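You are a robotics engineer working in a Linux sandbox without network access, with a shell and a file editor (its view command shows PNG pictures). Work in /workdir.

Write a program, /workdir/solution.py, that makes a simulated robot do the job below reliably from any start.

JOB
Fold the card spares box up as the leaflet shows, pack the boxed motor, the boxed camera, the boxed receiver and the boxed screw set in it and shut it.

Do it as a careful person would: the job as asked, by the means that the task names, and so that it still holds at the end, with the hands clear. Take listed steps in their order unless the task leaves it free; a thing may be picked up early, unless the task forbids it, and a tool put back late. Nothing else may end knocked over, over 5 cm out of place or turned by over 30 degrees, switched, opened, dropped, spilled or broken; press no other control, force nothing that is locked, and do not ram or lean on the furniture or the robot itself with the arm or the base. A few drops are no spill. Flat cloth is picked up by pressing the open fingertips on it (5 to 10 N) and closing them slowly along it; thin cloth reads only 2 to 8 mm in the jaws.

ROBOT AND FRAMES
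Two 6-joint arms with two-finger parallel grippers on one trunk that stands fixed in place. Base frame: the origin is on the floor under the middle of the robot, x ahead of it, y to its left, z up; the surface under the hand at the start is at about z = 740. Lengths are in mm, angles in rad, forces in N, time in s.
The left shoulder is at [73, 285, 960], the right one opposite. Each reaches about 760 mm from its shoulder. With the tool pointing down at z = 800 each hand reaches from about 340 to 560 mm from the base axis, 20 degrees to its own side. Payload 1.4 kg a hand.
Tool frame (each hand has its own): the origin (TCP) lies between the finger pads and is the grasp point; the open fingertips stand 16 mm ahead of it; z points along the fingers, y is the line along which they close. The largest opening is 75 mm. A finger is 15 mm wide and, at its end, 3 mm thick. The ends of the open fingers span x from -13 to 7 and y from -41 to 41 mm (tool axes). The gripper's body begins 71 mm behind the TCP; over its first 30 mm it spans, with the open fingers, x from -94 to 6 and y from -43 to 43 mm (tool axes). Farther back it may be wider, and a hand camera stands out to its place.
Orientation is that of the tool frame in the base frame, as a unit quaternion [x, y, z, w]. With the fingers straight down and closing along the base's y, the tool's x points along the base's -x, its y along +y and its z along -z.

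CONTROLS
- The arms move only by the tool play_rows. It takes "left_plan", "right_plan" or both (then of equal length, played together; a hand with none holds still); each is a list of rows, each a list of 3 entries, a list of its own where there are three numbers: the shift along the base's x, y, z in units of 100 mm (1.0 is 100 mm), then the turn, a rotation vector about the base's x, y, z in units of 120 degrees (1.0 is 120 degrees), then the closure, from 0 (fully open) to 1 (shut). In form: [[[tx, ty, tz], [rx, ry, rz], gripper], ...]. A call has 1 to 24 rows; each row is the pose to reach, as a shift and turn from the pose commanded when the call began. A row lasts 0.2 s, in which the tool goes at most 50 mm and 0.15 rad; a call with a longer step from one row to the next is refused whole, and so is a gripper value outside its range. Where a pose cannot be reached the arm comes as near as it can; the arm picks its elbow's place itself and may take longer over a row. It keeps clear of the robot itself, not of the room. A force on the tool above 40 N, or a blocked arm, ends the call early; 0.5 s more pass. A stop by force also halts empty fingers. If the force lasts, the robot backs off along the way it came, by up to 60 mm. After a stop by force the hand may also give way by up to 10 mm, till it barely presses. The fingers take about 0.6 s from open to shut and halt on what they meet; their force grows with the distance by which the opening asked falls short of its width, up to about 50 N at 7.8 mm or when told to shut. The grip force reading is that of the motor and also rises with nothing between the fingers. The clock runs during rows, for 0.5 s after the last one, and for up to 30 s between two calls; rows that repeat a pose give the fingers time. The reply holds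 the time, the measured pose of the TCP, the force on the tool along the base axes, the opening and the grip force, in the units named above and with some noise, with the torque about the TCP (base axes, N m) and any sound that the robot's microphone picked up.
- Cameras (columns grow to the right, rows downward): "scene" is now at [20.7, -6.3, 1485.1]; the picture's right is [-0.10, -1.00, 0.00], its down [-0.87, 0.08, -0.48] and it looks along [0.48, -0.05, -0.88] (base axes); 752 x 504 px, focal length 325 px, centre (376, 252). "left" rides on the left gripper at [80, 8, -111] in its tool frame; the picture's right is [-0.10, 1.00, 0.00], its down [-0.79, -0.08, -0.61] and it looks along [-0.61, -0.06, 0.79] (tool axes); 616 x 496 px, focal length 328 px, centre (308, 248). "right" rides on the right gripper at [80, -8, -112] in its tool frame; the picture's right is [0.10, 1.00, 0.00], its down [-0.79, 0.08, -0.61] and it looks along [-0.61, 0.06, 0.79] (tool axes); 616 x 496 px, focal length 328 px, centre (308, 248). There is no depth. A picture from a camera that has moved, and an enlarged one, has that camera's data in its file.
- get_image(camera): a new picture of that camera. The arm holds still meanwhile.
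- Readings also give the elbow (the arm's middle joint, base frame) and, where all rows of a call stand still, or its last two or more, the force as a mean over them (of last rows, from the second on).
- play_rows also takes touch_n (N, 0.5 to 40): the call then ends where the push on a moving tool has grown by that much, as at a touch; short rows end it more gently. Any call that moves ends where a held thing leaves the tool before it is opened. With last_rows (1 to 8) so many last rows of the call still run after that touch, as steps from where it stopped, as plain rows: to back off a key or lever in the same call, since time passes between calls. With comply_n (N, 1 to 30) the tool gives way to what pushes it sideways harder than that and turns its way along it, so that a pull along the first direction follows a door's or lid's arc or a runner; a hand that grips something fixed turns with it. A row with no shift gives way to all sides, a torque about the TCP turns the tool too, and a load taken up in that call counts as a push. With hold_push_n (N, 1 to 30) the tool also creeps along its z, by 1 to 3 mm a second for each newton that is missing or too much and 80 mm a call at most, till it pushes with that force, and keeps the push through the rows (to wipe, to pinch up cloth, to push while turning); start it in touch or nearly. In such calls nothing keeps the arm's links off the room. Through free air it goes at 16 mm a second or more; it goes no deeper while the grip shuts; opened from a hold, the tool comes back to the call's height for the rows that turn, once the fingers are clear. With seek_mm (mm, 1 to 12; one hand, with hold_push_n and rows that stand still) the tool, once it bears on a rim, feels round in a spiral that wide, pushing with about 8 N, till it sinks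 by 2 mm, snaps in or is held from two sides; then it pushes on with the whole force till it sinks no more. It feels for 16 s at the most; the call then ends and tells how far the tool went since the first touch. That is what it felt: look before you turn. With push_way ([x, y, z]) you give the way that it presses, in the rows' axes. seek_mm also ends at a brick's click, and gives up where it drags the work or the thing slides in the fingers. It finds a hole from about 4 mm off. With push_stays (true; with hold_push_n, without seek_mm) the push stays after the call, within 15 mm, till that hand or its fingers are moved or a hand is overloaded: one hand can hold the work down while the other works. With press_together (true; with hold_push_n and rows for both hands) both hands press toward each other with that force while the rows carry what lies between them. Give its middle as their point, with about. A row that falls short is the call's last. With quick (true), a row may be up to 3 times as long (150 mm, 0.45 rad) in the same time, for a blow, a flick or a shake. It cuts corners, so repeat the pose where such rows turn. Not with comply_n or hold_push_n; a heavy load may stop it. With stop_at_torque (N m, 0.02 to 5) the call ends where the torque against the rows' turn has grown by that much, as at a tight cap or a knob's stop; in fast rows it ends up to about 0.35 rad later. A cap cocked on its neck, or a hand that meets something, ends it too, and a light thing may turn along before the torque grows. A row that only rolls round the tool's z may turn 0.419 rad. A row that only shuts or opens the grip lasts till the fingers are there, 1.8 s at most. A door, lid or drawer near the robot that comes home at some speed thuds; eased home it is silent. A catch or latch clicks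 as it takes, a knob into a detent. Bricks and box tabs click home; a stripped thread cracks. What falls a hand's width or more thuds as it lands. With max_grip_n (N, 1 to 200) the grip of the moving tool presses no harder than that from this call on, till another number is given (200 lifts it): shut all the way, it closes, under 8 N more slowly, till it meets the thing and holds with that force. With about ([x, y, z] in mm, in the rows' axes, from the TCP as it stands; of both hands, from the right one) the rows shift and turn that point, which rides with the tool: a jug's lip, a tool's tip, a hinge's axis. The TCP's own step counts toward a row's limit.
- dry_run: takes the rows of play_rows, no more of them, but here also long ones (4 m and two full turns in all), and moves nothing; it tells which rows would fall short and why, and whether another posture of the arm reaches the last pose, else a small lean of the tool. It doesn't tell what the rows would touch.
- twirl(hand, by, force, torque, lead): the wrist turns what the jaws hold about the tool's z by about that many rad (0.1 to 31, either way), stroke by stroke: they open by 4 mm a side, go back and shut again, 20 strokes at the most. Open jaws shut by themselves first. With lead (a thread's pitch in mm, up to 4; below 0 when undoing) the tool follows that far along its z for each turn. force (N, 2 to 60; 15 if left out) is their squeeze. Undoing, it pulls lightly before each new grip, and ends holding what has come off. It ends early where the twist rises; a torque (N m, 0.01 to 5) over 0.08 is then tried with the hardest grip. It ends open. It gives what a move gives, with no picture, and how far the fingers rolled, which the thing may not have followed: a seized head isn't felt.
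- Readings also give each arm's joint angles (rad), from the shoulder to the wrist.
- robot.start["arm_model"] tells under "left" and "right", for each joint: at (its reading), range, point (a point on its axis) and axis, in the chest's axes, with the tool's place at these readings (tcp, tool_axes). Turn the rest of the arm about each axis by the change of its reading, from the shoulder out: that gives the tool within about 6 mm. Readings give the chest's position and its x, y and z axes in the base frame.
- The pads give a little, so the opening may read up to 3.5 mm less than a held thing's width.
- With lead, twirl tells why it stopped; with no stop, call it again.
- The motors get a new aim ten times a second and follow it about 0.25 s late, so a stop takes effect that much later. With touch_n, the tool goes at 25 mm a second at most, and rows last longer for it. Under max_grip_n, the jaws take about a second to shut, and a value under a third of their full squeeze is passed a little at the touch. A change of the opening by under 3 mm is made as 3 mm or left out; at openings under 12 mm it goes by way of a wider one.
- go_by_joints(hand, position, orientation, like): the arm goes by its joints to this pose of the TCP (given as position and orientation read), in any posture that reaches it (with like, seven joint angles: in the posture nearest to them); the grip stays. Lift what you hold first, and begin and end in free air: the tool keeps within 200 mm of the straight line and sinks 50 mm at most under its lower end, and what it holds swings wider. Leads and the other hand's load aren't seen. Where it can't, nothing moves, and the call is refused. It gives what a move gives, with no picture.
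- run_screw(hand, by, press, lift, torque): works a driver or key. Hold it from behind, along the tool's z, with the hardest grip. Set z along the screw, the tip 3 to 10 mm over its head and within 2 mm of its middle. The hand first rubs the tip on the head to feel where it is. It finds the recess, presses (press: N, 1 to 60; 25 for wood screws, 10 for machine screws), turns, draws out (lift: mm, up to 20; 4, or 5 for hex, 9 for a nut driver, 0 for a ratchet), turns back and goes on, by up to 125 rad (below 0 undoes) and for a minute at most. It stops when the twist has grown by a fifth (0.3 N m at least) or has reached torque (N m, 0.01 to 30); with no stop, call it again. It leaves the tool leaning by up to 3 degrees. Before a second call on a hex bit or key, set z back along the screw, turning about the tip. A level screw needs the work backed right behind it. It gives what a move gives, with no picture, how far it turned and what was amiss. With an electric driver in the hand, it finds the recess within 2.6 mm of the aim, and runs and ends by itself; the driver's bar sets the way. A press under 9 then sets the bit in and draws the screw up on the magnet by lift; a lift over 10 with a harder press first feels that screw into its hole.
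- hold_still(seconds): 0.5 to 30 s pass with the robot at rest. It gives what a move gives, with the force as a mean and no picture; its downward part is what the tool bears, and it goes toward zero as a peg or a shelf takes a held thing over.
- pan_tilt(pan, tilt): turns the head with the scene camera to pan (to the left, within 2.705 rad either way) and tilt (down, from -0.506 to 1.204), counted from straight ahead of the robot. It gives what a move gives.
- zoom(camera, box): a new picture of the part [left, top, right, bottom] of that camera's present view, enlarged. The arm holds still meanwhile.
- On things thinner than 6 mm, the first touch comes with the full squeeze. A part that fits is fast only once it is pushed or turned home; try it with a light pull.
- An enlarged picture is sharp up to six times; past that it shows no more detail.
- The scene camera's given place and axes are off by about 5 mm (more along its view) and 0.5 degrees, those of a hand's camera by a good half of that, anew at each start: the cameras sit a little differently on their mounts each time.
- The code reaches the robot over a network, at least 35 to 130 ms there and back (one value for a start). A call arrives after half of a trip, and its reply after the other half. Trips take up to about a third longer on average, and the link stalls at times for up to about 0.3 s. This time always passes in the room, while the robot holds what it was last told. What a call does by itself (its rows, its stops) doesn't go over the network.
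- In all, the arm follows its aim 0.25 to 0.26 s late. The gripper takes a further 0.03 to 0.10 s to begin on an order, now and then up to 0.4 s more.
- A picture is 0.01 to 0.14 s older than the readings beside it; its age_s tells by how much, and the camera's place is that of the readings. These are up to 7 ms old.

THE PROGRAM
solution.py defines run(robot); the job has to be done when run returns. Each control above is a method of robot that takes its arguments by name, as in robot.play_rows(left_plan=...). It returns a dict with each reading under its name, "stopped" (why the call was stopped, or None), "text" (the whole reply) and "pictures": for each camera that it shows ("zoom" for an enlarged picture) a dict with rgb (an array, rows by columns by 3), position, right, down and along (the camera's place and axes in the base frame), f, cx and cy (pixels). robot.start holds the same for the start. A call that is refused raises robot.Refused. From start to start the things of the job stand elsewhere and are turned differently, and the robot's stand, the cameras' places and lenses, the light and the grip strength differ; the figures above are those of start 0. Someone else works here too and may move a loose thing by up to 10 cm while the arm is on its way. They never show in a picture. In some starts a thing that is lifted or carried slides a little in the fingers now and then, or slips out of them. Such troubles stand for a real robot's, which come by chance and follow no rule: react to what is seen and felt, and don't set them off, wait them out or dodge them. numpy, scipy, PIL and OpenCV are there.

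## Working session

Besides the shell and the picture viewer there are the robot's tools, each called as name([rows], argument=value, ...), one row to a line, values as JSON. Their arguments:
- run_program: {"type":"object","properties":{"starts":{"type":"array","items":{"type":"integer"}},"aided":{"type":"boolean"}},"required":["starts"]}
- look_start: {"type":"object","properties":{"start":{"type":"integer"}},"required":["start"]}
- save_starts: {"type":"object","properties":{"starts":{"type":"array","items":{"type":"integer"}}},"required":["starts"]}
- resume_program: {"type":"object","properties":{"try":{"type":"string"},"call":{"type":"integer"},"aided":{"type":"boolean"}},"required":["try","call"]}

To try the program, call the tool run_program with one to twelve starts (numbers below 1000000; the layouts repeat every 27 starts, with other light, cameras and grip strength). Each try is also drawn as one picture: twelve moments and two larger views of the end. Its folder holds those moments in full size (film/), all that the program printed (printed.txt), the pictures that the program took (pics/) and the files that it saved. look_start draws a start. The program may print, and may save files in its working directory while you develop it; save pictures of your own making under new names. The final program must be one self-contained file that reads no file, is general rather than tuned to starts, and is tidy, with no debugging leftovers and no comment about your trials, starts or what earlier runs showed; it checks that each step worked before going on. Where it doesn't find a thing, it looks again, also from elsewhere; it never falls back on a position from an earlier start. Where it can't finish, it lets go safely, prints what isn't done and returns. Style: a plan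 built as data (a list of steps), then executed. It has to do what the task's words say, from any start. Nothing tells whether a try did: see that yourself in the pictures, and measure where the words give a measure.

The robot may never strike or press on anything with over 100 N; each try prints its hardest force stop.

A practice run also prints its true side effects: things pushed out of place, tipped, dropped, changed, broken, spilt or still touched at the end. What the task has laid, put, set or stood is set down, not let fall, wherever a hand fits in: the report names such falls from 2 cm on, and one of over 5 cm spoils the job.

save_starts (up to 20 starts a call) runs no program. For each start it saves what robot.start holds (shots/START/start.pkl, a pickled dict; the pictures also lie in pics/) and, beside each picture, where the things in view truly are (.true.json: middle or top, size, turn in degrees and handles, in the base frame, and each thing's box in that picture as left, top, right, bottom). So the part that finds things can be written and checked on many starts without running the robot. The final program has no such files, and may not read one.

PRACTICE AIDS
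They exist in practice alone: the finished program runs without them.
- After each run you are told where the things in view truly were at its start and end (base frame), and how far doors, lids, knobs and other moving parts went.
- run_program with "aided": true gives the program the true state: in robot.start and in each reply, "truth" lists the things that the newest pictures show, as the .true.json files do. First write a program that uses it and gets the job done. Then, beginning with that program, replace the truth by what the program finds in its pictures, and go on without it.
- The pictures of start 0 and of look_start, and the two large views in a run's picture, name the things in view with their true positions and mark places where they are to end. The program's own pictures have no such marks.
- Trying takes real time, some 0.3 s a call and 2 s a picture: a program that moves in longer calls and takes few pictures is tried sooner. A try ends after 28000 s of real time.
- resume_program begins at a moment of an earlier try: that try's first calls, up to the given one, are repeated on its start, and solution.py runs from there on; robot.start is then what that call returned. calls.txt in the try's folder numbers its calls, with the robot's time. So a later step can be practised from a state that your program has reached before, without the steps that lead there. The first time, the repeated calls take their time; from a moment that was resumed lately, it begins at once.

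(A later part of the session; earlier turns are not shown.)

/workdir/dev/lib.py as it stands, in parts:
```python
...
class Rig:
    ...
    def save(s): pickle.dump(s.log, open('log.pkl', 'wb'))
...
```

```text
truly, at the end (base frame, mm): card spares box middle [370.0, 164.0, 741.0], turned -78.0 degrees; card spares box inside top [372.0, 164.0, 743.0], turned -78.0 degrees; boxed receiver middle [399.0, 209.0, 753.0], turned -78.0 degrees; boxed screw set middle [415.0, 137.0, 754.0], turned -78.0 degrees; card spares box left lid wing middle [354.0, 255.0, 771.0], turned to 88.2 degrees (shut 90.0, open 0.0); card spares box left side middle [350.0, 258.0, 764.0], turned to 90.1 degrees (shut 90.0, open 0.0); card spares box left front ear middle [284.0, 214.0, 764.0], turned to 89.6 degrees (shut 90.0, open 0.0); card spares box left back ear middle [427.0, 249.0, 764.0], turned to 89.4 degrees (shut 90.0, open 0.0); card spares box lid middle [377.0, 165.0, 788.0], turned to 91.8 degrees (shut 90.0, open 0.0); card spares box wall top middle [298.0, 148.0, 786.0], turned to 95.0 degrees (shut 90.0, open 0.0); card spares box lid flap middle [306.0, 150.0, 771.0], turned to 86.2 degrees (shut 90.0, open 0.0); card spares box inner wall middle [302.0, 149.0, 764.0], turned to 85.5 degrees (shut 90.0, open 0.0); card spares box front wall middle [295.0, 147.0, 764.0], turned to 89.4 degrees (shut 90.0, open 0.0); card spares box back wall middle [446.0, 180.0, 764.0], turned to 87.1 degrees (shut 90.0, open 0.0); card spares box right front ear middle [313.0, 82.0, 764.0], turned to 89.6 degrees (shut 90.0, open 0.0); landing pad middle [557.0, -263.0, 764.0], its own corners [[566.0, -269.0, 741.0], [483.0, -175.0, 750.0], [546.0, -212.0, 830.0], [661.0, -377.0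, 741.0]], 19% lying open
truly, parts that move: card spares box front wall turns from 90 (shut) to 0 (open) degrees: -0 at the start, -0 to 96.8 on the way, 89.4 at the end; card spares box wall top turns from 90 (shut) to 0 (open) degrees: -0 at the start, -0 to 97.7 on the way, 95 at the end; card spares box inner wall turns from 90 (shut) to 0 (open) degrees: 0 at the start, 0 to 108.9 on the way, 85.5 at the end; card spares box right front ear turns from 90 (shut) to 0 (open) degrees: -0 at the start, -26.2 to 154.6 on the way, 89.6 at the end; card spares box left front ear turns from 90 (shut) to 0 (open) degrees: -0 at the start, -26.3 to 141.3 on the way, 89.6 at the end; card spares box right side turns from 90 (shut) to 0 (open) degrees: 0 at the start, 0 to 147.1 on the way, 89.8 at the end; card spares box left side turns from 90 (shut) to 0 (open) degrees: 0 at the start, 0 to 147.1 on the way, 90.1 at the end; card spares box back wall turns from 90 (shut) to 0 (open) degrees: -0 at the start, -0 to 90.6 on the way, 87.1 at the end
pack the boxed screw set: stopped in row 5 (right hand): the held thing left the tool; the commanded pose is now the measured one
The box is folded, packed and shut.

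start 222: the program ran to its end; ended at 1193 s after 453 calls; force stops 0; side effects: none; picture: runs/083_start222/film.png
truly, at the start (base frame, mm): card spares box middle [437.0, 150.0, 741.0], turned -70.0 degrees; boxed motor middle [360.0, -80.0, 759.0], turned -102.0 degrees; card spares box inside top [439.0, 151.0, 743.0], turned -70.0 degrees; boxed camera middle [348.0, -169.0, 758.0], turned -94.0 degrees; boxed receiver middle [451.0, -94.0, 754.0], turned -101.0 degrees; boxed screw set middle [439.0, -183.0, 755.0], turned -94.0 degrees; card spares box wall top middle [320.0, 106.0, 741.0], turned to -0.0 degrees (shut 90.0, open 0.0); card spares box inner wall middle [296.0, 98.0, 741.0], turned to 0.0 degrees (shut 90.0, open 0.0); card spares box front wall middle [344.0, 115.0, 741.0], turned to -0.0 degrees (shut 90.0, open 0.0); card spares box left front ear middle [301.0, 226.0, 741.0], turned to -0.0 degrees (shut 90.0, open 0.0); card spares box right front ear middle [384.0, 3.0, 741.0], turned to -0.0 degrees (shut 90.0, open 0.0); card spares box left side middle [396.0, 262.0, 741.0], turned to 0.0 degrees (shut 90.0, open 0.0); order tray middle [400.0, -132.0, 745.0], turned -98.0 degrees; card spares box right side middle [479.0, 38.0, 741.0], turned to 0.0 degrees (shut 90.0, open 0.0); card spares box back wall middle [530.0, 185.0, 741.0], turned to -0.0 degrees (shut 90.0, open 0.0); card spares box left back ear middle [488.0, 296.0, 741.0], turned to 0.0 degrees (shut 90.0, open 0.0)
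truly, at the end (base frame, mm): card spares box middle [362.0, 135.0, 741.0], turned -80.0 degrees; boxed motor middle [334.0, 169.0, 758.0], turned -80.0 degrees; card spares box inside top [364.0, 135.0, 743.0], turned -80.0 degrees; boxed receiver middle [394.0, 179.0, 753.0], turned -81.0 degrees; boxed screw set middle [406.0, 105.0, 754.0], turned -80.0 degrees; card spares box left side middle [345.0, 230.0, 764.0], turned to 90.0 degrees (shut 90.0, open 0.0); card spares box left lid wing middle [351.0, 227.0, 766.0], turned to 88.4 degrees (shut 90.0, open 0.0); card spares box left back ear middle [422.0, 218.0, 764.0], turned to 89.4 degrees (shut 90.0, open 0.0); card spares box wall top middle [290.0, 122.0, 786.0], turned to 95.0 degrees (shut 90.0, open 0.0); card spares box lid middle [369.0, 136.0, 783.0], turned to 95.3 degrees (shut 90.0, open 0.0); card spares box inner wall middle [293.0, 123.0, 764.0], turned to 85.5 degrees (shut 90.0, open 0.0); card spares box front wall middle [287.0, 122.0, 764.0], turned to 89.4 degrees (shut 90.0, open 0.0); card spares box lid flap middle [297.0, 124.0, 762.0], turned to 82.6 degrees (shut 90.0, open 0.0); card spares box back wall middle [439.0, 149.0, 764.0], turned to 87.4 degrees (shut 90.0, open 0.0); order tray middle [400.0, -131.0, 745.0], turned -98.0 degrees; card spares box right front ear middle [302.0, 55.0, 764.0], turned to 89.6 degrees (shut 90.0, open 0.0)
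truly, parts that move: card spares box wall top turns from 90 (shut) to 0 (open) degrees: -0 at the start, -0 to 97.2 on the way, 95 at the end; card spares box inner wall turns from 90 (shut) to 0 (open) degrees: 0 at the start, 0 to 108.3 on the way, 85.5 at the end; card spares box front wall turns from 90 (shut) to 0 (open) degrees: -0 at the start, -0 to 96.3 on the way, 89.4 at the end; card spares box left front ear turns from 90 (shut) to 0 (open) degrees: -0 at the start, -20.7 to 136.8 on the way, 89.6 at the end; card spares box right front ear turns from 90 (shut) to 0 (open) degrees: -0 at the start, -26.2 to 157.9 on the way, 89.6 at the end; card spares box left side turns from 90 (shut) to 0 (open) degrees: 0 at the start, 0 to 145.1 on the way, 90 at the end; card spares box right side turns from 90 (shut) to 0 (open) degrees: 0 at the start, -0.1 to 147 on the way, 89.8 at the end; card spares box back wall turns from 90 (shut) to 0 (open) degrees: -0 at the start, -0 to 90.7 on the way, 87.4 at the end
The box is folded, packed and shut.

start 223: the program ran to its end; ended at 1253 s after 464 calls; force stops 0; side effects: none; picture: runs/083_start223/film.png
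truly, at the start (base frame, mm): card spares box middle [456.0, 159.0, 741.0], turned -121.0 degrees; boxed motor middle [351.0, -80.0, 759.0], turned -91.0 degrees; card spares box inside top [457.0, 158.0, 743.0], turned -121.0 degrees; boxed camera middle [355.0, -170.0, 758.0], turned -84.0 degrees; boxed receiver middle [443.0, -78.0, 754.0], turned -91.0 degrees; boxed screw set middle [447.0, -168.0, 755.0], turned -84.0 degrees; order tray middle [399.0, -124.0, 745.0], turned -88.0 degrees; card spares box right front ear middle [307.0, 111.0, 741.0], turned to -0.0 degrees (shut 90.0, open 0.0); card spares box front wall middle [371.0, 211.0, 741.0], turned to -0.0 degrees (shut 90.0, open 0.0); card spares box right side middle [394.0, 57.0, 741.0], turned to 0.0 degrees (shut 90.0, open 0.0); card spares box wall top middle [349.0, 224.0, 741.0], turned to -0.0 degrees (shut 90.0, open 0.0); card spares box inner wall middle [328.0, 238.0, 741.0], turned to 0.0 degrees (shut 90.0, open 0.0); card spares box right back ear middle [478.0, 6.0, 741.0], turned to 0.0 degrees (shut 90.0, open 0.0); card spares box left front ear middle [431.0, 314.0, 741.0], turned to -0.0 degrees (shut 90.0, open 0.0); card spares box back wall middle [541.0, 107.0, 741.0], turned to -0.0 degrees (shut 90.0, open 0.0); card spares box right lid wing middle [566.0, -36.0, 741.0], turned to 0.0 degrees (shut 90.0, open 0.0)
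truly, at the end (base frame, mm): card spares box middle [346.0, 130.0, 741.0], turned -74.0 degrees; card spares box inside top [348.0, 130.0, 743.0], turned -74.0 degrees; boxed receiver middle [373.0, 176.0, 753.0], turned -74.0 degrees; card spares box left lid wing middle [326.0, 220.0, 766.0], turned to 88.2 degrees (shut 90.0, open 0.0); card spares box left side middle [320.0, 223.0, 764.0], turned to 90.0 degrees (shut 90.0, open 0.0); card spares box left back ear middle [398.0, 218.0, 764.0], turned to 89.4 degrees (shut 90.0, open 0.0); card spares box left front ear middle [257.0, 176.0, 764.0], turned to 89.6 degrees (shut 90.0, open 0.0); card spares box lid middle [353.0, 132.0, 783.0], turned to 95.3 degrees (shut 90.0, open 0.0); card spares box wall top middle [275.0, 110.0, 786.0], turned to 94.5 degrees (shut 90.0, open 0.0); card spares box back wall middle [421.0, 151.0, 764.0], turned to 87.4 degrees (shut 90.0, open 0.0); card spares box inner wall middle [279.0, 111.0, 764.0], turned to 86.0 degrees (shut 90.0, open 0.0); card spares box lid flap middle [283.0, 112.0, 762.0], turned to 82.6 degrees (shut 90.0, open 0.0); card spares box front wall middle [272.0, 109.0, 764.0], turned to 89.4 degrees (shut 90.0, open 0.0); order tray middle [399.0, -124.0, 745.0], turned -88.0 degrees; card spares box right back ear middle [436.0, 81.0, 764.0], turned to 89.4 degrees (shut 90.0, open 0.0); card spares box right front ear middle [294.0, 45.0, 764.0], turned to 89.6 degrees (shut 90.0, open 0.0)
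truly, parts that move: card spares box right front ear turns from 90 (shut) to 0 (open) degrees: -0 at the start, -26 to 159.3 on the way, 89.6 at the end; card spares box front wall turns from 90 (shut) to 0 (open) degrees: -0 at the start, -0 to 97.2 on the way, 89.4 at the end; card spares box right side turns from 90 (shut) to 0 (open) degrees: 0 at the start, 0 to 146.9 on the way, 89.8 at the end; card spares box wall top turns from 90 (shut) to 0 (open) degrees: -0 at the start, -0 to 98.3 on the way, 94.5 at the end; card spares box inner wall turns from 90 (shut) to 0 (open) degrees: 0 at the start, 0 to 109.7 on the way, 86 at the end; card spares box right back ear turns from 90 (shut) to 0 (open) degrees: 0 at the start, -26.5 to 168.5 on the way, 89.4 at the end; card spares box left front ear turns from 90 (shut) to 0 (open) degrees: -0 at the start, -23.8 to 139.6 on the way, 89.6 at the end; card spares box back wall turns from 90 (shut) to 0 (open) degrees: -0 at the start, -0 to 90.7 on the way, 87.4 at the end
The box is folded, packed and shut.

start 224: the program ran to its end; ended at 1227 s after 459 calls; force stops 0; side effects: none; picture: runs/083_start224/film.png
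truly, at the start (base frame, mm): card spares box middle [455.0, 180.0, 741.0], turned -101.0 degrees; boxed motor middle [348.0, -44.0, 759.0], turned -96.0 degrees; card spares box inside top [457.0, 179.0, 743.0], turned -101.0 degrees; boxed camera middle [345.0, -134.0, 758.0], turned -88.0 degrees; boxed receiver middle [440.0, -50.0, 754.0], turned -96.0 degrees; boxed screw set middle [437.0, -140.0, 755.0], turned -88.0 degrees; card spares box front wall middle [358.0, 198.0, 741.0], turned to -0.0 degrees (shut 90.0, open 0.0); card spares box wall top middle [332.0, 202.0, 741.0], turned to -0.0 degrees (shut 90.0, open 0.0); card spares box inner wall middle [307.0, 207.0, 741.0], turned to 0.0 degrees (shut 90.0, open 0.0); order tray middle [393.0, -92.0, 745.0], turned -92.0 degrees; card spares box right front ear middle [333.0, 81.0, 741.0], turned to -0.0 degrees (shut 90.0, open 0.0); card spares box right side middle [433.0, 62.0, 741.0], turned to 0.0 degrees (shut 90.0, open 0.0); card spares box left front ear middle [377.0, 315.0, 741.0], turned to -0.0 degrees (shut 90.0, open 0.0); card spares box left side middle [477.0, 297.0, 741.0], turned to 0.0 degrees (shut 90.0, open 0.0); card spares box back wall middle [553.0, 161.0, 741.0], turned to -0.0 degrees (shut 90.0, open 0.0); card spares box right back ear middle [530.0, 45.0, 741.0], turned to 0.0 degrees (shut 90.0, open 0.0)
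truly, at the end (base frame, mm): card spares box middle [367.0, 167.0, 741.0], turned -76.0 degrees; card spares box inside top [368.0, 167.0, 743.0], turned -76.0 degrees; boxed receiver middle [394.0, 214.0, 753.0], turned -76.0 degrees; card spares box left side middle [343.0, 260.0, 764.0], turned to 90.2 degrees (shut 90.0, open 0.0); card spares box left lid wing middle [349.0, 258.0, 766.0], turned to 87.9 degrees (shut 90.0, open 0.0); card spares box left front ear middle [279.0, 215.0, 764.0], turned to 89.6 degrees (shut 90.0, open 0.0); card spares box left back ear middle [420.0, 254.0, 764.0], turned to 89.4 degrees (shut 90.0, open 0.0); card spares box lid middle [374.0, 169.0, 783.0], turned to 95.3 degrees (shut 90.0, open 0.0); card spares box wall top middle [295.0, 149.0, 786.0], turned to 95.0 degrees (shut 90.0, open 0.0); card spares box inner wall middle [299.0, 150.0, 764.0], turned to 85.5 degrees (shut 90.0, open 0.0); card spares box front wall middle [292.0, 148.0, 764.0], turned to 89.5 degrees (shut 90.0, open 0.0); card spares box lid flap middle [303.0, 151.0, 762.0], turned to 82.6 degrees (shut 90.0, open 0.0); card spares box back wall middle [442.0, 186.0, 764.0], turned to 87.4 degrees (shut 90.0, open 0.0); card spares box right front ear middle [312.0, 83.0, 764.0], turned to 89.6 degrees (shut 90.0, open 0.0); card spares box right back ear middle [455.0, 116.0, 764.0], turned to 89.4 degrees (shut 90.0, open 0.0); card spares box right lid wing middle [394.0, 78.0, 766.0], turned to 88.3 degrees (shut 90.0, open 0.0)
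truly, parts that move: card spares box front wall turns from 90 (shut) to 0 (open) degrees: -0 at the start, -0 to 97.7 on the way, 89.5 at the end; card spares box wall top turns from 90 (shut) to 0 (open) degrees: -0 at the start, -0 to 96.5 on the way, 95 at the end; card spares box inner wall turns from 90 (shut) to 0 (open) degrees: 0 at the start, 0 to 110.5 on the way, 85.5 at the end; card spares box right front ear turns from 90 (shut) to 0 (open) degrees: -0 at the start, -26.9 to 157.5 on the way, 89.6 at the end; card spares box right side turns from 90 (shut) to 0 (open) degrees: 0 at the start, 0 to 147.2 on the way, 89.8 at the end; card spares box left front ear turns from 90 (shut) to 0 (open) degrees: -0 at the start, -22.8 to 143 on the way, 89.6 at the end; card spares box left side turns from 90 (shut) to 0 (open) degrees: 0 at the start, 0 to 145.9 on the way, 90.2 at the end; card spares box back wall turns from 90 (shut) to 0 (open) degrees: -0 at the start, -0 to 90.6 on the way, 87.4 at the end
The box is folded, packed and shut.

start 225: the program ran to its end; ended at 1177 s after 442 calls; force stops 0; side effects: none; picture: runs/083_start225/film.png
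truly, at the start (base frame, mm): card spares box middle [368.0, 89.0, 741.0], turned -88.0 degrees; boxed motor middle [225.0, -135.0, 759.0], turned -100.0 degrees; card spares box inside top [369.0, 89.0, 743.0], turned -88.0 degrees; boxed camera middle [215.0, -224.0, 758.0], turned -93.0 degrees; boxed receiver middle [316.0, -147.0, 754.0], turned -100.0 degrees; boxed screw set middle [306.0, -236.0, 755.0], turned -92.0 degrees; card spares box front wall middle [269.0, 85.0, 741.0], turned to -0.0 degrees (shut 90.0, open 0.0); card spares box wall top middle [243.0, 84.0, 741.0], turned to -0.0 degrees (shut 90.0, open 0.0); card spares box inner wall middle [217.0, 83.0, 741.0], turned to 0.0 degrees (shut 90.0, open 0.0); card spares box right front ear middle [271.0, -34.0, 741.0], turned to -0.0 degrees (shut 90.0, open 0.0); card spares box right side middle [373.0, -30.0, 741.0], turned to 0.0 degrees (shut 90.0, open 0.0); order tray middle [265.0, -185.0, 745.0], turned -96.0 degrees; card spares box left front ear middle [261.0, 204.0, 741.0], turned to -0.0 degrees (shut 90.0, open 0.0); card spares box left side middle [363.0, 208.0, 741.0], turned to 0.0 degrees (shut 90.0, open 0.0); card spares box back wall middle [467.0, 93.0, 741.0], turned to -0.0 degrees (shut 90.0, open 0.0); card spares box right back ear middle [471.0, -26.0, 741.0], turned to 0.0 degrees (shut 90.0, open 0.0)
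truly, at the end (base frame, mm): card spares box middle [382.0, 79.0, 741.0], turned -87.0 degrees; card spares box inside top [384.0, 79.0, 743.0], turned -87.0 degrees; boxed receiver middle [418.0, 122.0, 753.0], turned -87.0 degrees; boxed screw set middle [421.0, 46.0, 754.0], turned -87.0 degrees; card spares box left lid wing middle [381.0, 172.0, 770.0], turned to 87.9 degrees (shut 90.0, open 0.0); card spares box left side middle [377.0, 176.0, 764.0], turned to 89.8 degrees (shut 90.0, open 0.0); order tray middle [265.0, -185.0, 745.0], turned -96.0 degrees; landing pad middle [507.0, -363.0, 764.0], its own corners [[516.0, -369.0, 741.0], [433.0, -275.0, 750.0], [496.0, -312.0, 830.0], [611.0, -477.0, 741.0]], 19% lying open; card spares box left back ear middle [452.0, 154.0, 764.0], turned to 89.4 degrees (shut 90.0, open 0.0); card spares box wall top middle [308.0, 76.0, 786.0], turned to 94.9 degrees (shut 90.0, open 0.0); card spares box lid middle [389.0, 80.0, 787.0], turned to 92.3 degrees (shut 90.0, open 0.0); card spares box lid flap middle [316.0, 76.0, 770.0], turned to 85.8 degrees (shut 90.0, open 0.0); card spares box front wall middle [305.0, 76.0, 764.0], turned to 89.4 degrees (shut 90.0, open 0.0); card spares box inner wall middle [312.0, 76.0, 764.0], turned to 85.6 degrees (shut 90.0, open 0.0); blue club t-shirt middle [542.0, 526.0, 779.0], its own corners (two of the hem, then the upper outer ends) [[547.0, 607.0, 746.0], [565.0, 531.0, 745.0], [444.0, 510.0, 745.0], [615.0, 587.0, 747.0]], the middle of its top edge [489.0, 434.0, 746.0], 17% lying open; shirt tub middle [532.0, 535.0, 782.0], turned 180.0 degrees
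truly, parts that move: card spares box front wall turns from 90 (shut) to 0 (open) degrees: -0 at the start, -0 to 96.1 on the way, 89.4 at the end; card spares box wall top turns from 90 (shut) to 0 (open) degrees: -0 at the start, -0 to 97.8 on the way, 94.9 at the end; card spares box inner wall turns from 90 (shut) to 0 (open) degrees: 0 at the start, 0 to 108.4 on the way, 85.6 at the end; card spares box right front ear turns from 90 (shut) to 0 (open) degrees: -0 at the start, -24.7 to 156.2 on the way, 89.6 at the end; card spares box right side turns from 90 (shut) to 0 (open) degrees: 0 at the start, 0 to 146.5 on the way, 89.8 at the end; card spares box left front ear turns from 90 (shut) to 0 (open) degrees: -0 at the start, -19.8 to 139.9 on the way, 89.6 at the end; card spares box left side turns from 90 (shut) to 0 (open) degrees: 0 at the start, 0 to 144.7 on the way, 89.8 at the end; card spares box back wall turns from 90 (shut) to 0 (open) degrees: -0 at the start, -0.1 to 90.6 on the way, 87 at the end
The box is folded, packed and shut.

start 226: the program ran to its end; ended at 1174 s after 445 calls; force stops 0; side effects: none; picture: runs/083_start226/film.png
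truly, at the start (base frame, mm): card spares box middle [328.0, 172.0, 741.0], turned -120.0 degrees; boxed motor middle [236.0, -46.0, 759.0], turned -102.0 degrees; card spares box inside top [329.0, 171.0, 743.0], turned -120.0 degrees; boxed camera middle [224.0, -135.0, 758.0], turned -94.0 degrees; boxed receiver middle [327.0, -61.0, 754.0], turned -101.0 degrees; boxed screw set middle [315.0, -150.0, 755.0], turned -94.0 degrees; card spares box back wall middle [414.0, 122.0, 741.0], turned to -0.0 degrees (shut 90.0, open 0.0); card spares box left side middle [388.0, 275.0, 741.0], turned to 0.0 degrees (shut 90.0, open 0.0); card spares box front wall middle [242.0, 222.0, 741.0], turned to -0.0 degrees (shut 90.0, open 0.0); card spares box left back ear middle [473.0, 225.0, 741.0], turned to 0.0 degrees (shut 90.0, open 0.0); card spares box right side middle [268.0, 69.0, 741.0], turned to 0.0 degrees (shut 90.0, open 0.0); card spares box right back ear middle [353.0, 20.0, 741.0], turned to 0.0 degrees (shut 90.0, open 0.0); card spares box wall top middle [220.0, 235.0, 741.0], turned to -0.0 degrees (shut 90.0, open 0.0); card spares box lid middle [495.0, 75.0, 741.0], turned to 0.0 degrees (shut 90.0, open 0.0); card spares box left front ear middle [300.0, 326.0, 741.0], turned to -0.0 degrees (shut 90.0, open 0.0); order tray middle [276.0, -98.0, 745.0], turned -98.0 degrees
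truly, at the end (base frame, mm): card spares box middle [352.0, 166.0, 741.0], turned -76.0 degrees; boxed motor middle [321.0, 199.0, 758.0], turned -76.0 degrees; card spares box inside top [353.0, 167.0, 743.0], turned -76.0 degrees; boxed receiver middle [379.0, 214.0, 753.0], turned -76.0 degrees; boxed screw set middle [397.0, 140.0, 754.0], turned -76.0 degrees; card spares box left side middle [328.0, 260.0, 764.0], turned to 90.1 degrees (shut 90.0, open 0.0); card spares box left lid wing middle [334.0, 257.0, 766.0], turned to 88.1 degrees (shut 90.0, open 0.0); card spares box left front ear middle [264.0, 214.0, 764.0], turned to 89.6 degrees (shut 90.0, open 0.0); card spares box left back ear middle [405.0, 253.0, 764.0], turned to 89.4 degrees (shut 90.0, open 0.0); card spares box lid middle [359.0, 168.0, 783.0], turned to 95.3 degrees (shut 90.0, open 0.0); card spares box wall top middle [281.0, 148.0, 786.0], turned to 95.0 degrees (shut 90.0, open 0.0); card spares box inner wall middle [284.0, 149.0, 764.0], turned to 85.5 degrees (shut 90.0, open 0.0); card spares box front wall middle [277.0, 147.0, 764.0], turned to 89.5 degrees (shut 90.0, open 0.0); card spares box lid flap middle [288.0, 150.0, 762.0], turned to 82.6 degrees (shut 90.0, open 0.0); card spares box back wall middle [427.0, 185.0, 764.0], turned to 87.4 degrees (shut 90.0, open 0.0); landing pad middle [508.0, -263.0, 764.0], its own corners [[516.0, -269.0, 741.0], [433.0, -175.0, 750.0], [496.0, -212.0, 830.0], [611.0, -377.0, 741.0]], 19% lying open
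truly, parts that move: card spares box back wall turns from 90 (shut) to 0 (open) degrees: -0 at the start, -0 to 90.7 on the way, 87.4 at the end; card spares box left side turns from 90 (shut) to 0 (open) degrees: 0 at the start, 0 to 146.2 on the way, 90.1 at the end; card spares box front wall turns from 90 (shut) to 0 (open) degrees: -0 at the start, -0 to 96.6 on the way, 89.5 at the end; card spares box left back ear turns from 90 (shut) to 0 (open) degrees: 0 at the start, -24 to 168.1 on the way, 89.4 at the end; card spares box right side turns from 90 (shut) to 0 (open) degrees: 0 at the start, 0 to 146.8 on the way, 89.8 at the end; card spares box right back ear turns from 90 (shut) to 0 (open) degrees: 0 at the start, -26 to 171.7 on the way, 89.4 at the end; card spares box wall top turns from 90 (shut) to 0 (open) degrees: -0 at the start, -1.5 to 97.7 on the way, 95 at the end; card spares box lid turns from 90 (shut) to 0 (open) degrees: 0 at the start, -3.4 to 95.3 on the way, 95.3 at the end
The box is folded, packed and shut.

start 227: the program ran to its end; ended at 1218 s after 470 calls; force stops 0; side effects: none; picture: runs/083_start227/film.png
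truly, at the start (base frame, mm): card spares box middle [358.0, 63.0, 741.0], turned -81.0 degrees; boxed motor middle [243.0, -161.0, 759.0], turned -93.0 degrees; card spares box inside top [359.0, 64.0, 743.0], turned -81.0 degrees; boxed camera middle [244.0, -251.0, 758.0], turned -86.0 degrees; boxed receiver middle [335.0, -162.0, 754.0], turned -93.0 degrees; boxed screw set middle [336.0, -252.0, 755.0], turned -85.0 degrees; card spares box front wall middle [260.0, 47.0, 741.0], turned to -0.0 degrees (shut 90.0, open 0.0); card spares box wall top middle [234.0, 43.0, 741.0], turned to -0.0 degrees (shut 90.0, open 0.0); card spares box inner wall middle [209.0, 39.0, 741.0], turned to 0.0 degrees (shut 90.0, open 0.0); card spares box right front ear middle [276.0, -71.0, 741.0], turned to -0.0 degrees (shut 90.0, open 0.0); card spares box right side middle [377.0, -54.0, 741.0], turned to 0.0 degrees (shut 90.0, open 0.0); card spares box left front ear middle [238.0, 164.0, 741.0], turned to -0.0 degrees (shut 90.0, open 0.0); card spares box left side middle [339.0, 181.0, 741.0], turned to 0.0 degrees (shut 90.0, open 0.0); order tray middle [290.0, -207.0, 745.0], turned -89.0 degrees; card spares box back wall middle [456.0, 79.0, 741.0], turned to -0.0 degrees (shut 90.0, open 0.0); card spares box right back ear middle [474.0, -38.0, 741.0], turned to 0.0 degrees (shut 90.0, open 0.0)
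truly, at the end (base frame, mm): card spares box middle [365.0, 48.0, 741.0], turned -94.0 degrees; boxed motor middle [347.0, 88.0, 758.0], turned -94.0 degrees; card spares box inside top [367.0, 48.0, 743.0], turned -94.0 degrees; boxed receiver middle [408.0, 85.0, 753.0], turned -94.0 degrees; boxed screw set middle [402.0, 8.0, 754.0], turned -94.0 degrees; order tray middle [290.0, -206.0, 745.0], turned -89.0 degrees; card spares box left side middle [372.0, 145.0, 764.0], turned to 89.8 degrees (shut 90.0, open 0.0); landing pad middle [507.0, -363.0, 764.0], its own corners [[516.0, -369.0, 741.0], [433.0, -275.0, 750.0], [496.0, -312.0, 830.0], [611.0, -477.0, 741.0]], 19% lying open; card spares box left lid wing middle [376.0, 141.0, 767.0], turned to 87.7 degrees (shut 90.0, open 0.0); card spares box left back ear middle [443.0, 115.0, 764.0], turned to 89.4 degrees (shut 90.0, open 0.0); card spares box wall top middle [292.0, 53.0, 786.0], turned to 94.6 degrees (shut 90.0, open 0.0); blue club t-shirt middle [542.0, 526.0, 779.0], its own corners (two of the hem, then the upper outer ends) [[547.0, 607.0, 746.0], [565.0, 531.0, 745.0], [444.0, 510.0, 745.0], [615.0, 587.0, 747.0]], the middle of its top edge [489.0, 434.0, 746.0], 17% lying open; card spares box lid middle [372.0, 48.0, 784.0], turned to 94.9 degrees (shut 90.0, open 0.0); card spares box front wall middle [289.0, 53.0, 764.0], turned to 89.4 degrees (shut 90.0, open 0.0); card spares box inner wall middle [295.0, 53.0, 764.0], turned to 85.9 degrees (shut 90.0, open 0.0); card spares box lid flap middle [300.0, 53.0, 763.0], turned to 83.1 degrees (shut 90.0, open 0.0)
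truly, parts that move: card spares box front wall turns from 90 (shut) to 0 (open) degrees: -0 at the start, -0 to 94.7 on the way, 89.4 at the end; card spares box wall top turns from 90 (shut) to 0 (open) degrees: -0 at the start, -0 to 97.6 on the way, 94.6 at the end; card spares box inner wall turns from 90 (shut) to 0 (open) degrees: 0 at the start, 0 to 108.8 on the way, 85.9 at the end; card spares box right front ear turns from 90 (shut) to 0 (open) degrees: -0 at the start, -25.9 to 155.5 on the way, 89.6 at the end; card spares box right side turns from 90 (shut) to 0 (open) degrees: 0 at the start, 0 to 146.9 on the way, 89.8 at the end; card spares box left front ear turns from 90 (shut) to 0 (open) degrees: -0 at the start, -18.9 to 141.8 on the way, 89.6 at the end; card spares box left side turns from 90 (shut) to 0 (open) degrees: 0 at the start, -0.1 to 144.4 on the way, 89.8 at the end; card spares box back wall turns from 90 (shut) to 0 (open) degrees: -0 at the start, -0.1 to 90.6 on the way, 87.3 at the end
The box is folded, packed and shut.
```

```bash
cd /workdir && mkdir -p keep/083 && cp -r runs/083_* keep/083/ && ls runs/083_start221/film runs/083_start221 | head -40; cat > dev/ends.py <<'E'
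"""ends.py RUN: last zoom with the parts packed, and the last picture, for each start"""
import sys, glob
from PIL import Image, ImageDraw
ds=sorted(glob.glob('/workdir/keep/%s/*'%sys.argv[1])); w,h=330,222
W=Image.new('RGB',(w*6,h*((len(ds)+2)//3)))
for k,d in enumerate(ds):
    calls=[l for l in open(d+'/calls.txt')]
    zs=sorted(glob.glob(d+'/pics/*_zoom.png'),key=lambda f:int(f.split('/')[-1].split('_')[0]))
    ns=[int(f.split('/')[-1].split('_')[0]) for f in zs]
    pairs=[i for i in range(1,len(ns)) if ns[i]-ns[i-1]==1]
    for j,f in enumerate((zs[pairs[-1]] if pairs else zs[-3],zs[-1])):
        im=Image.open(f).convert('RGB').resize((w,h),Image.LANCZOS); t=d.split('start')[1]+' '+f.split('/')[-1][:3]
        dr=ImageDraw.Draw(im); dr.rectangle([0,0,50,12],fill='black'); dr.text((2,0),t,fill='yellow')
        W.paste(im,((k%3*2+j)*w,k//3*h))
W.save('/workdir/pics/ends.png')
E
python3 dev/ends.py 083; ls keep/083/083_start216/pics | tail -30 | tr '\n' ' '
```

```text
runs/083_start221:
calls.txt
film
film.png
pics
printed.txt
solution.py

runs/083_start221/film:
00_0s.png
01_41s.png
02_86s.png
03_126s.png
04_193s.png
05_285s.png
06_444s.png
07_616s.png
08_808s.png
09_945s.png
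10_1107s.png
11_1232s.png
422_zoom.json 422_zoom.png 423_zoom.json 423_zoom.png 424_zoom.json 424_zoom.png 428_right.json 428_right.png 438_zoom.json 438_zoom.png 439_zoom.json 439_zoom.png 440_zoom.json 440_zoom.png 444_right.json 444_right.png 453_zoom.json 453_zoom.png 454_zoom.json 454_zoom.png 462_zoom.json 462_zoom.png 471_zoom.json 471_zoom.png 478_zoom.json 478_zoom.png 494_zoom.json 494_zoom.png 503_zoom.json 503_zoom.png 
```

View /workdir/pics/ends.png

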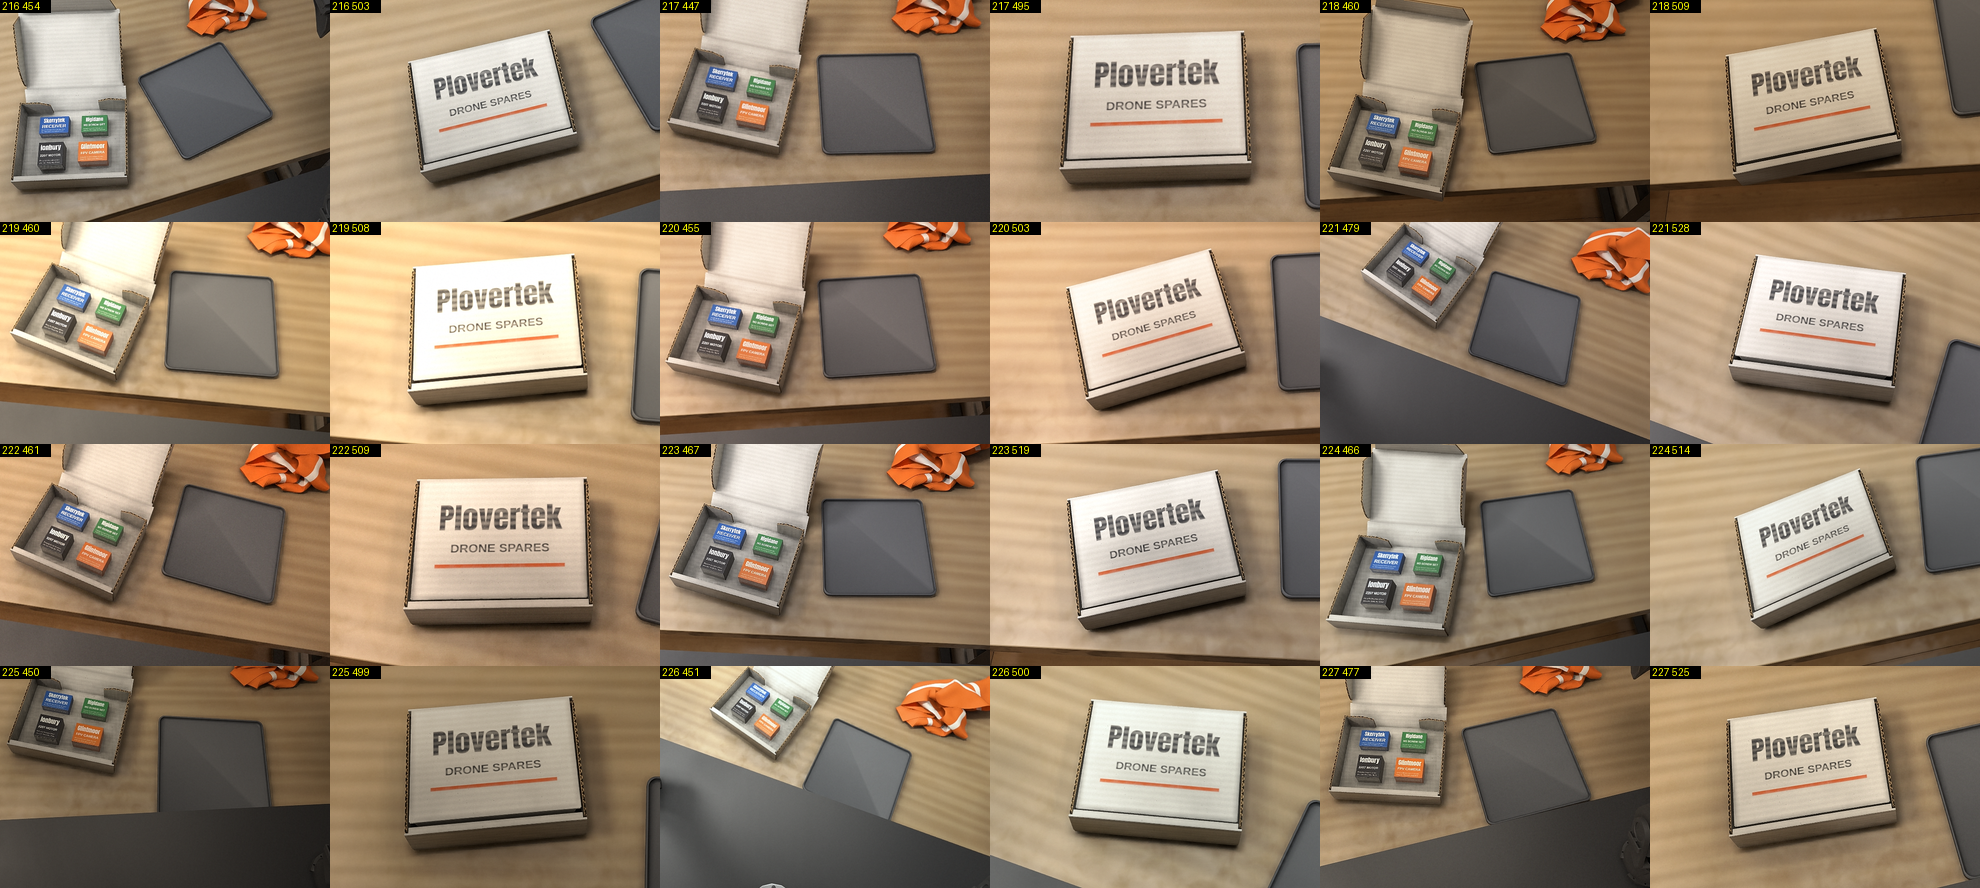

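View /workdir/runs/083_start221/film.png

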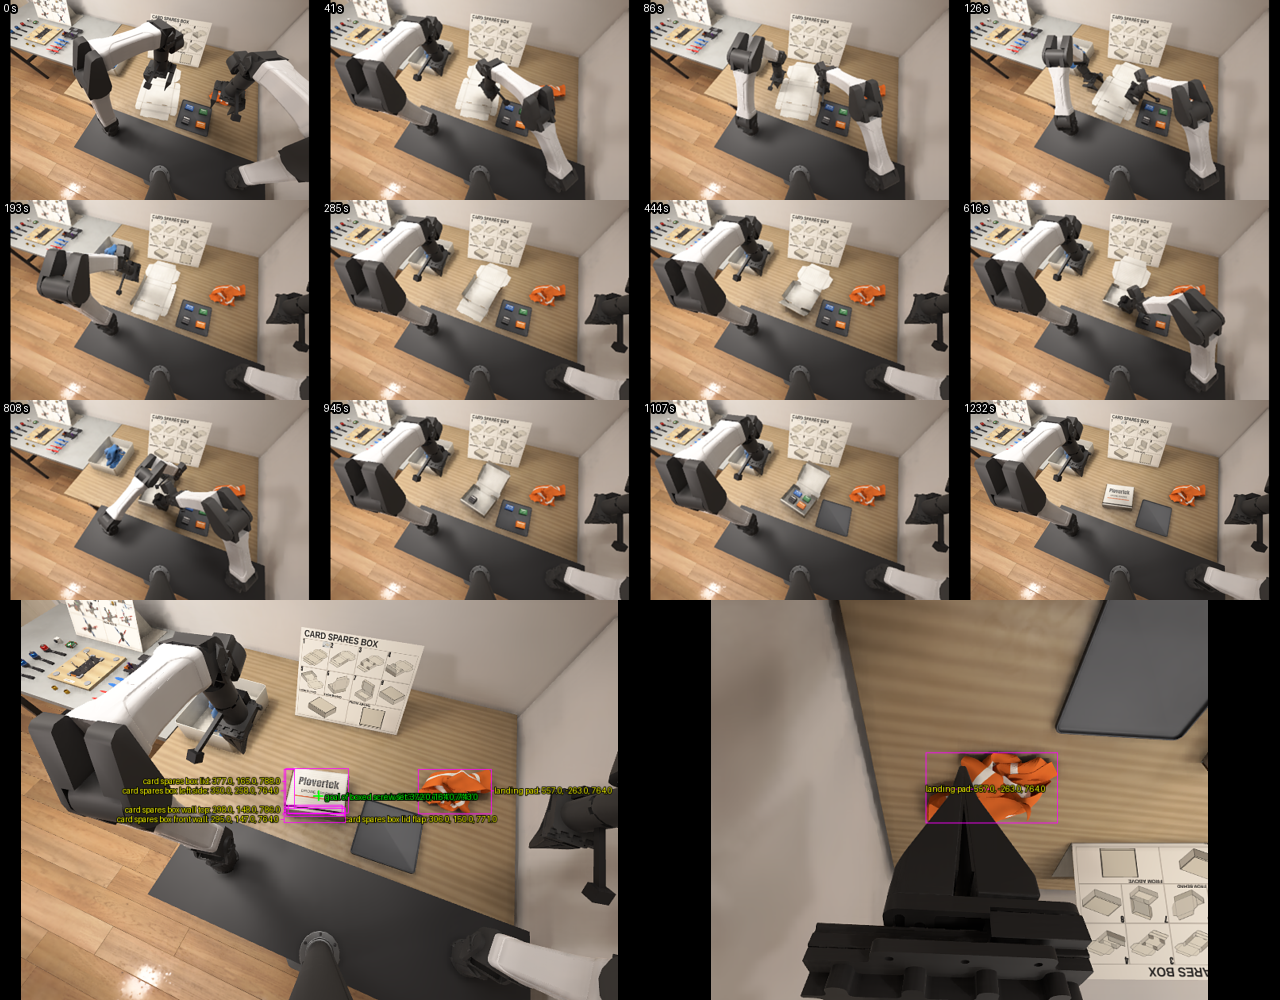

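```bash
cd /workdir
cmp solution.py runs/083_start221/solution.py && grep -n -i "left the tool\|stopped" runs/083_start221/calls.txt | cut -c1-200; tail -75 runs/083_start221/calls.txt | head -36 | cut -c1-70 | tr '\n' '|'; python3 dev/m.py 083_start221 4 450 445-479
```

```text
397 1036.2 s play_rows|398 1041.0 s play_rows|399 1043.0 s play_rows|400 1043.2 s get_image|401 1046.4 s play_rows|402 1050.2 s play_rows|403 1052.0 s play_rows|404 1054.2 s play_rows|405 1057.0 s play_rows|406 1061.7 s play_rows|407 1062.5 s go_by_joints|408 1063.3 s go_by_joints|409 1063.4 s zoom|410 1064.1 s zoom|411 1066.0 s zoom|412 1072.9 s play_rows|413 1077.9 s play_rows|414 1079.9 s play_rows|415 1080.0 s get_image|416 1083.3 s play_rows|417 1087.3 s play_rows|418 1089.1 s play_rows|419 1094.0 s play_rows|420 1096.6 s play_rows|421 1098.2 s play_rows|422 1099.8 s play_rows|423 1103.6 s play_rows|424 1103.7 s zoom|425 1104.4 s zoom|426 1107.0 s play_rows|427 1110.8 s play_rows|428 1112.8 s play_rows|429 1114.0 s play_rows|430 1115.8 s play_rows|431 1119.0 s play_rows|432 1119.0 s zoom|/workdir/runs/083_start221 10 (1800, 903)
```

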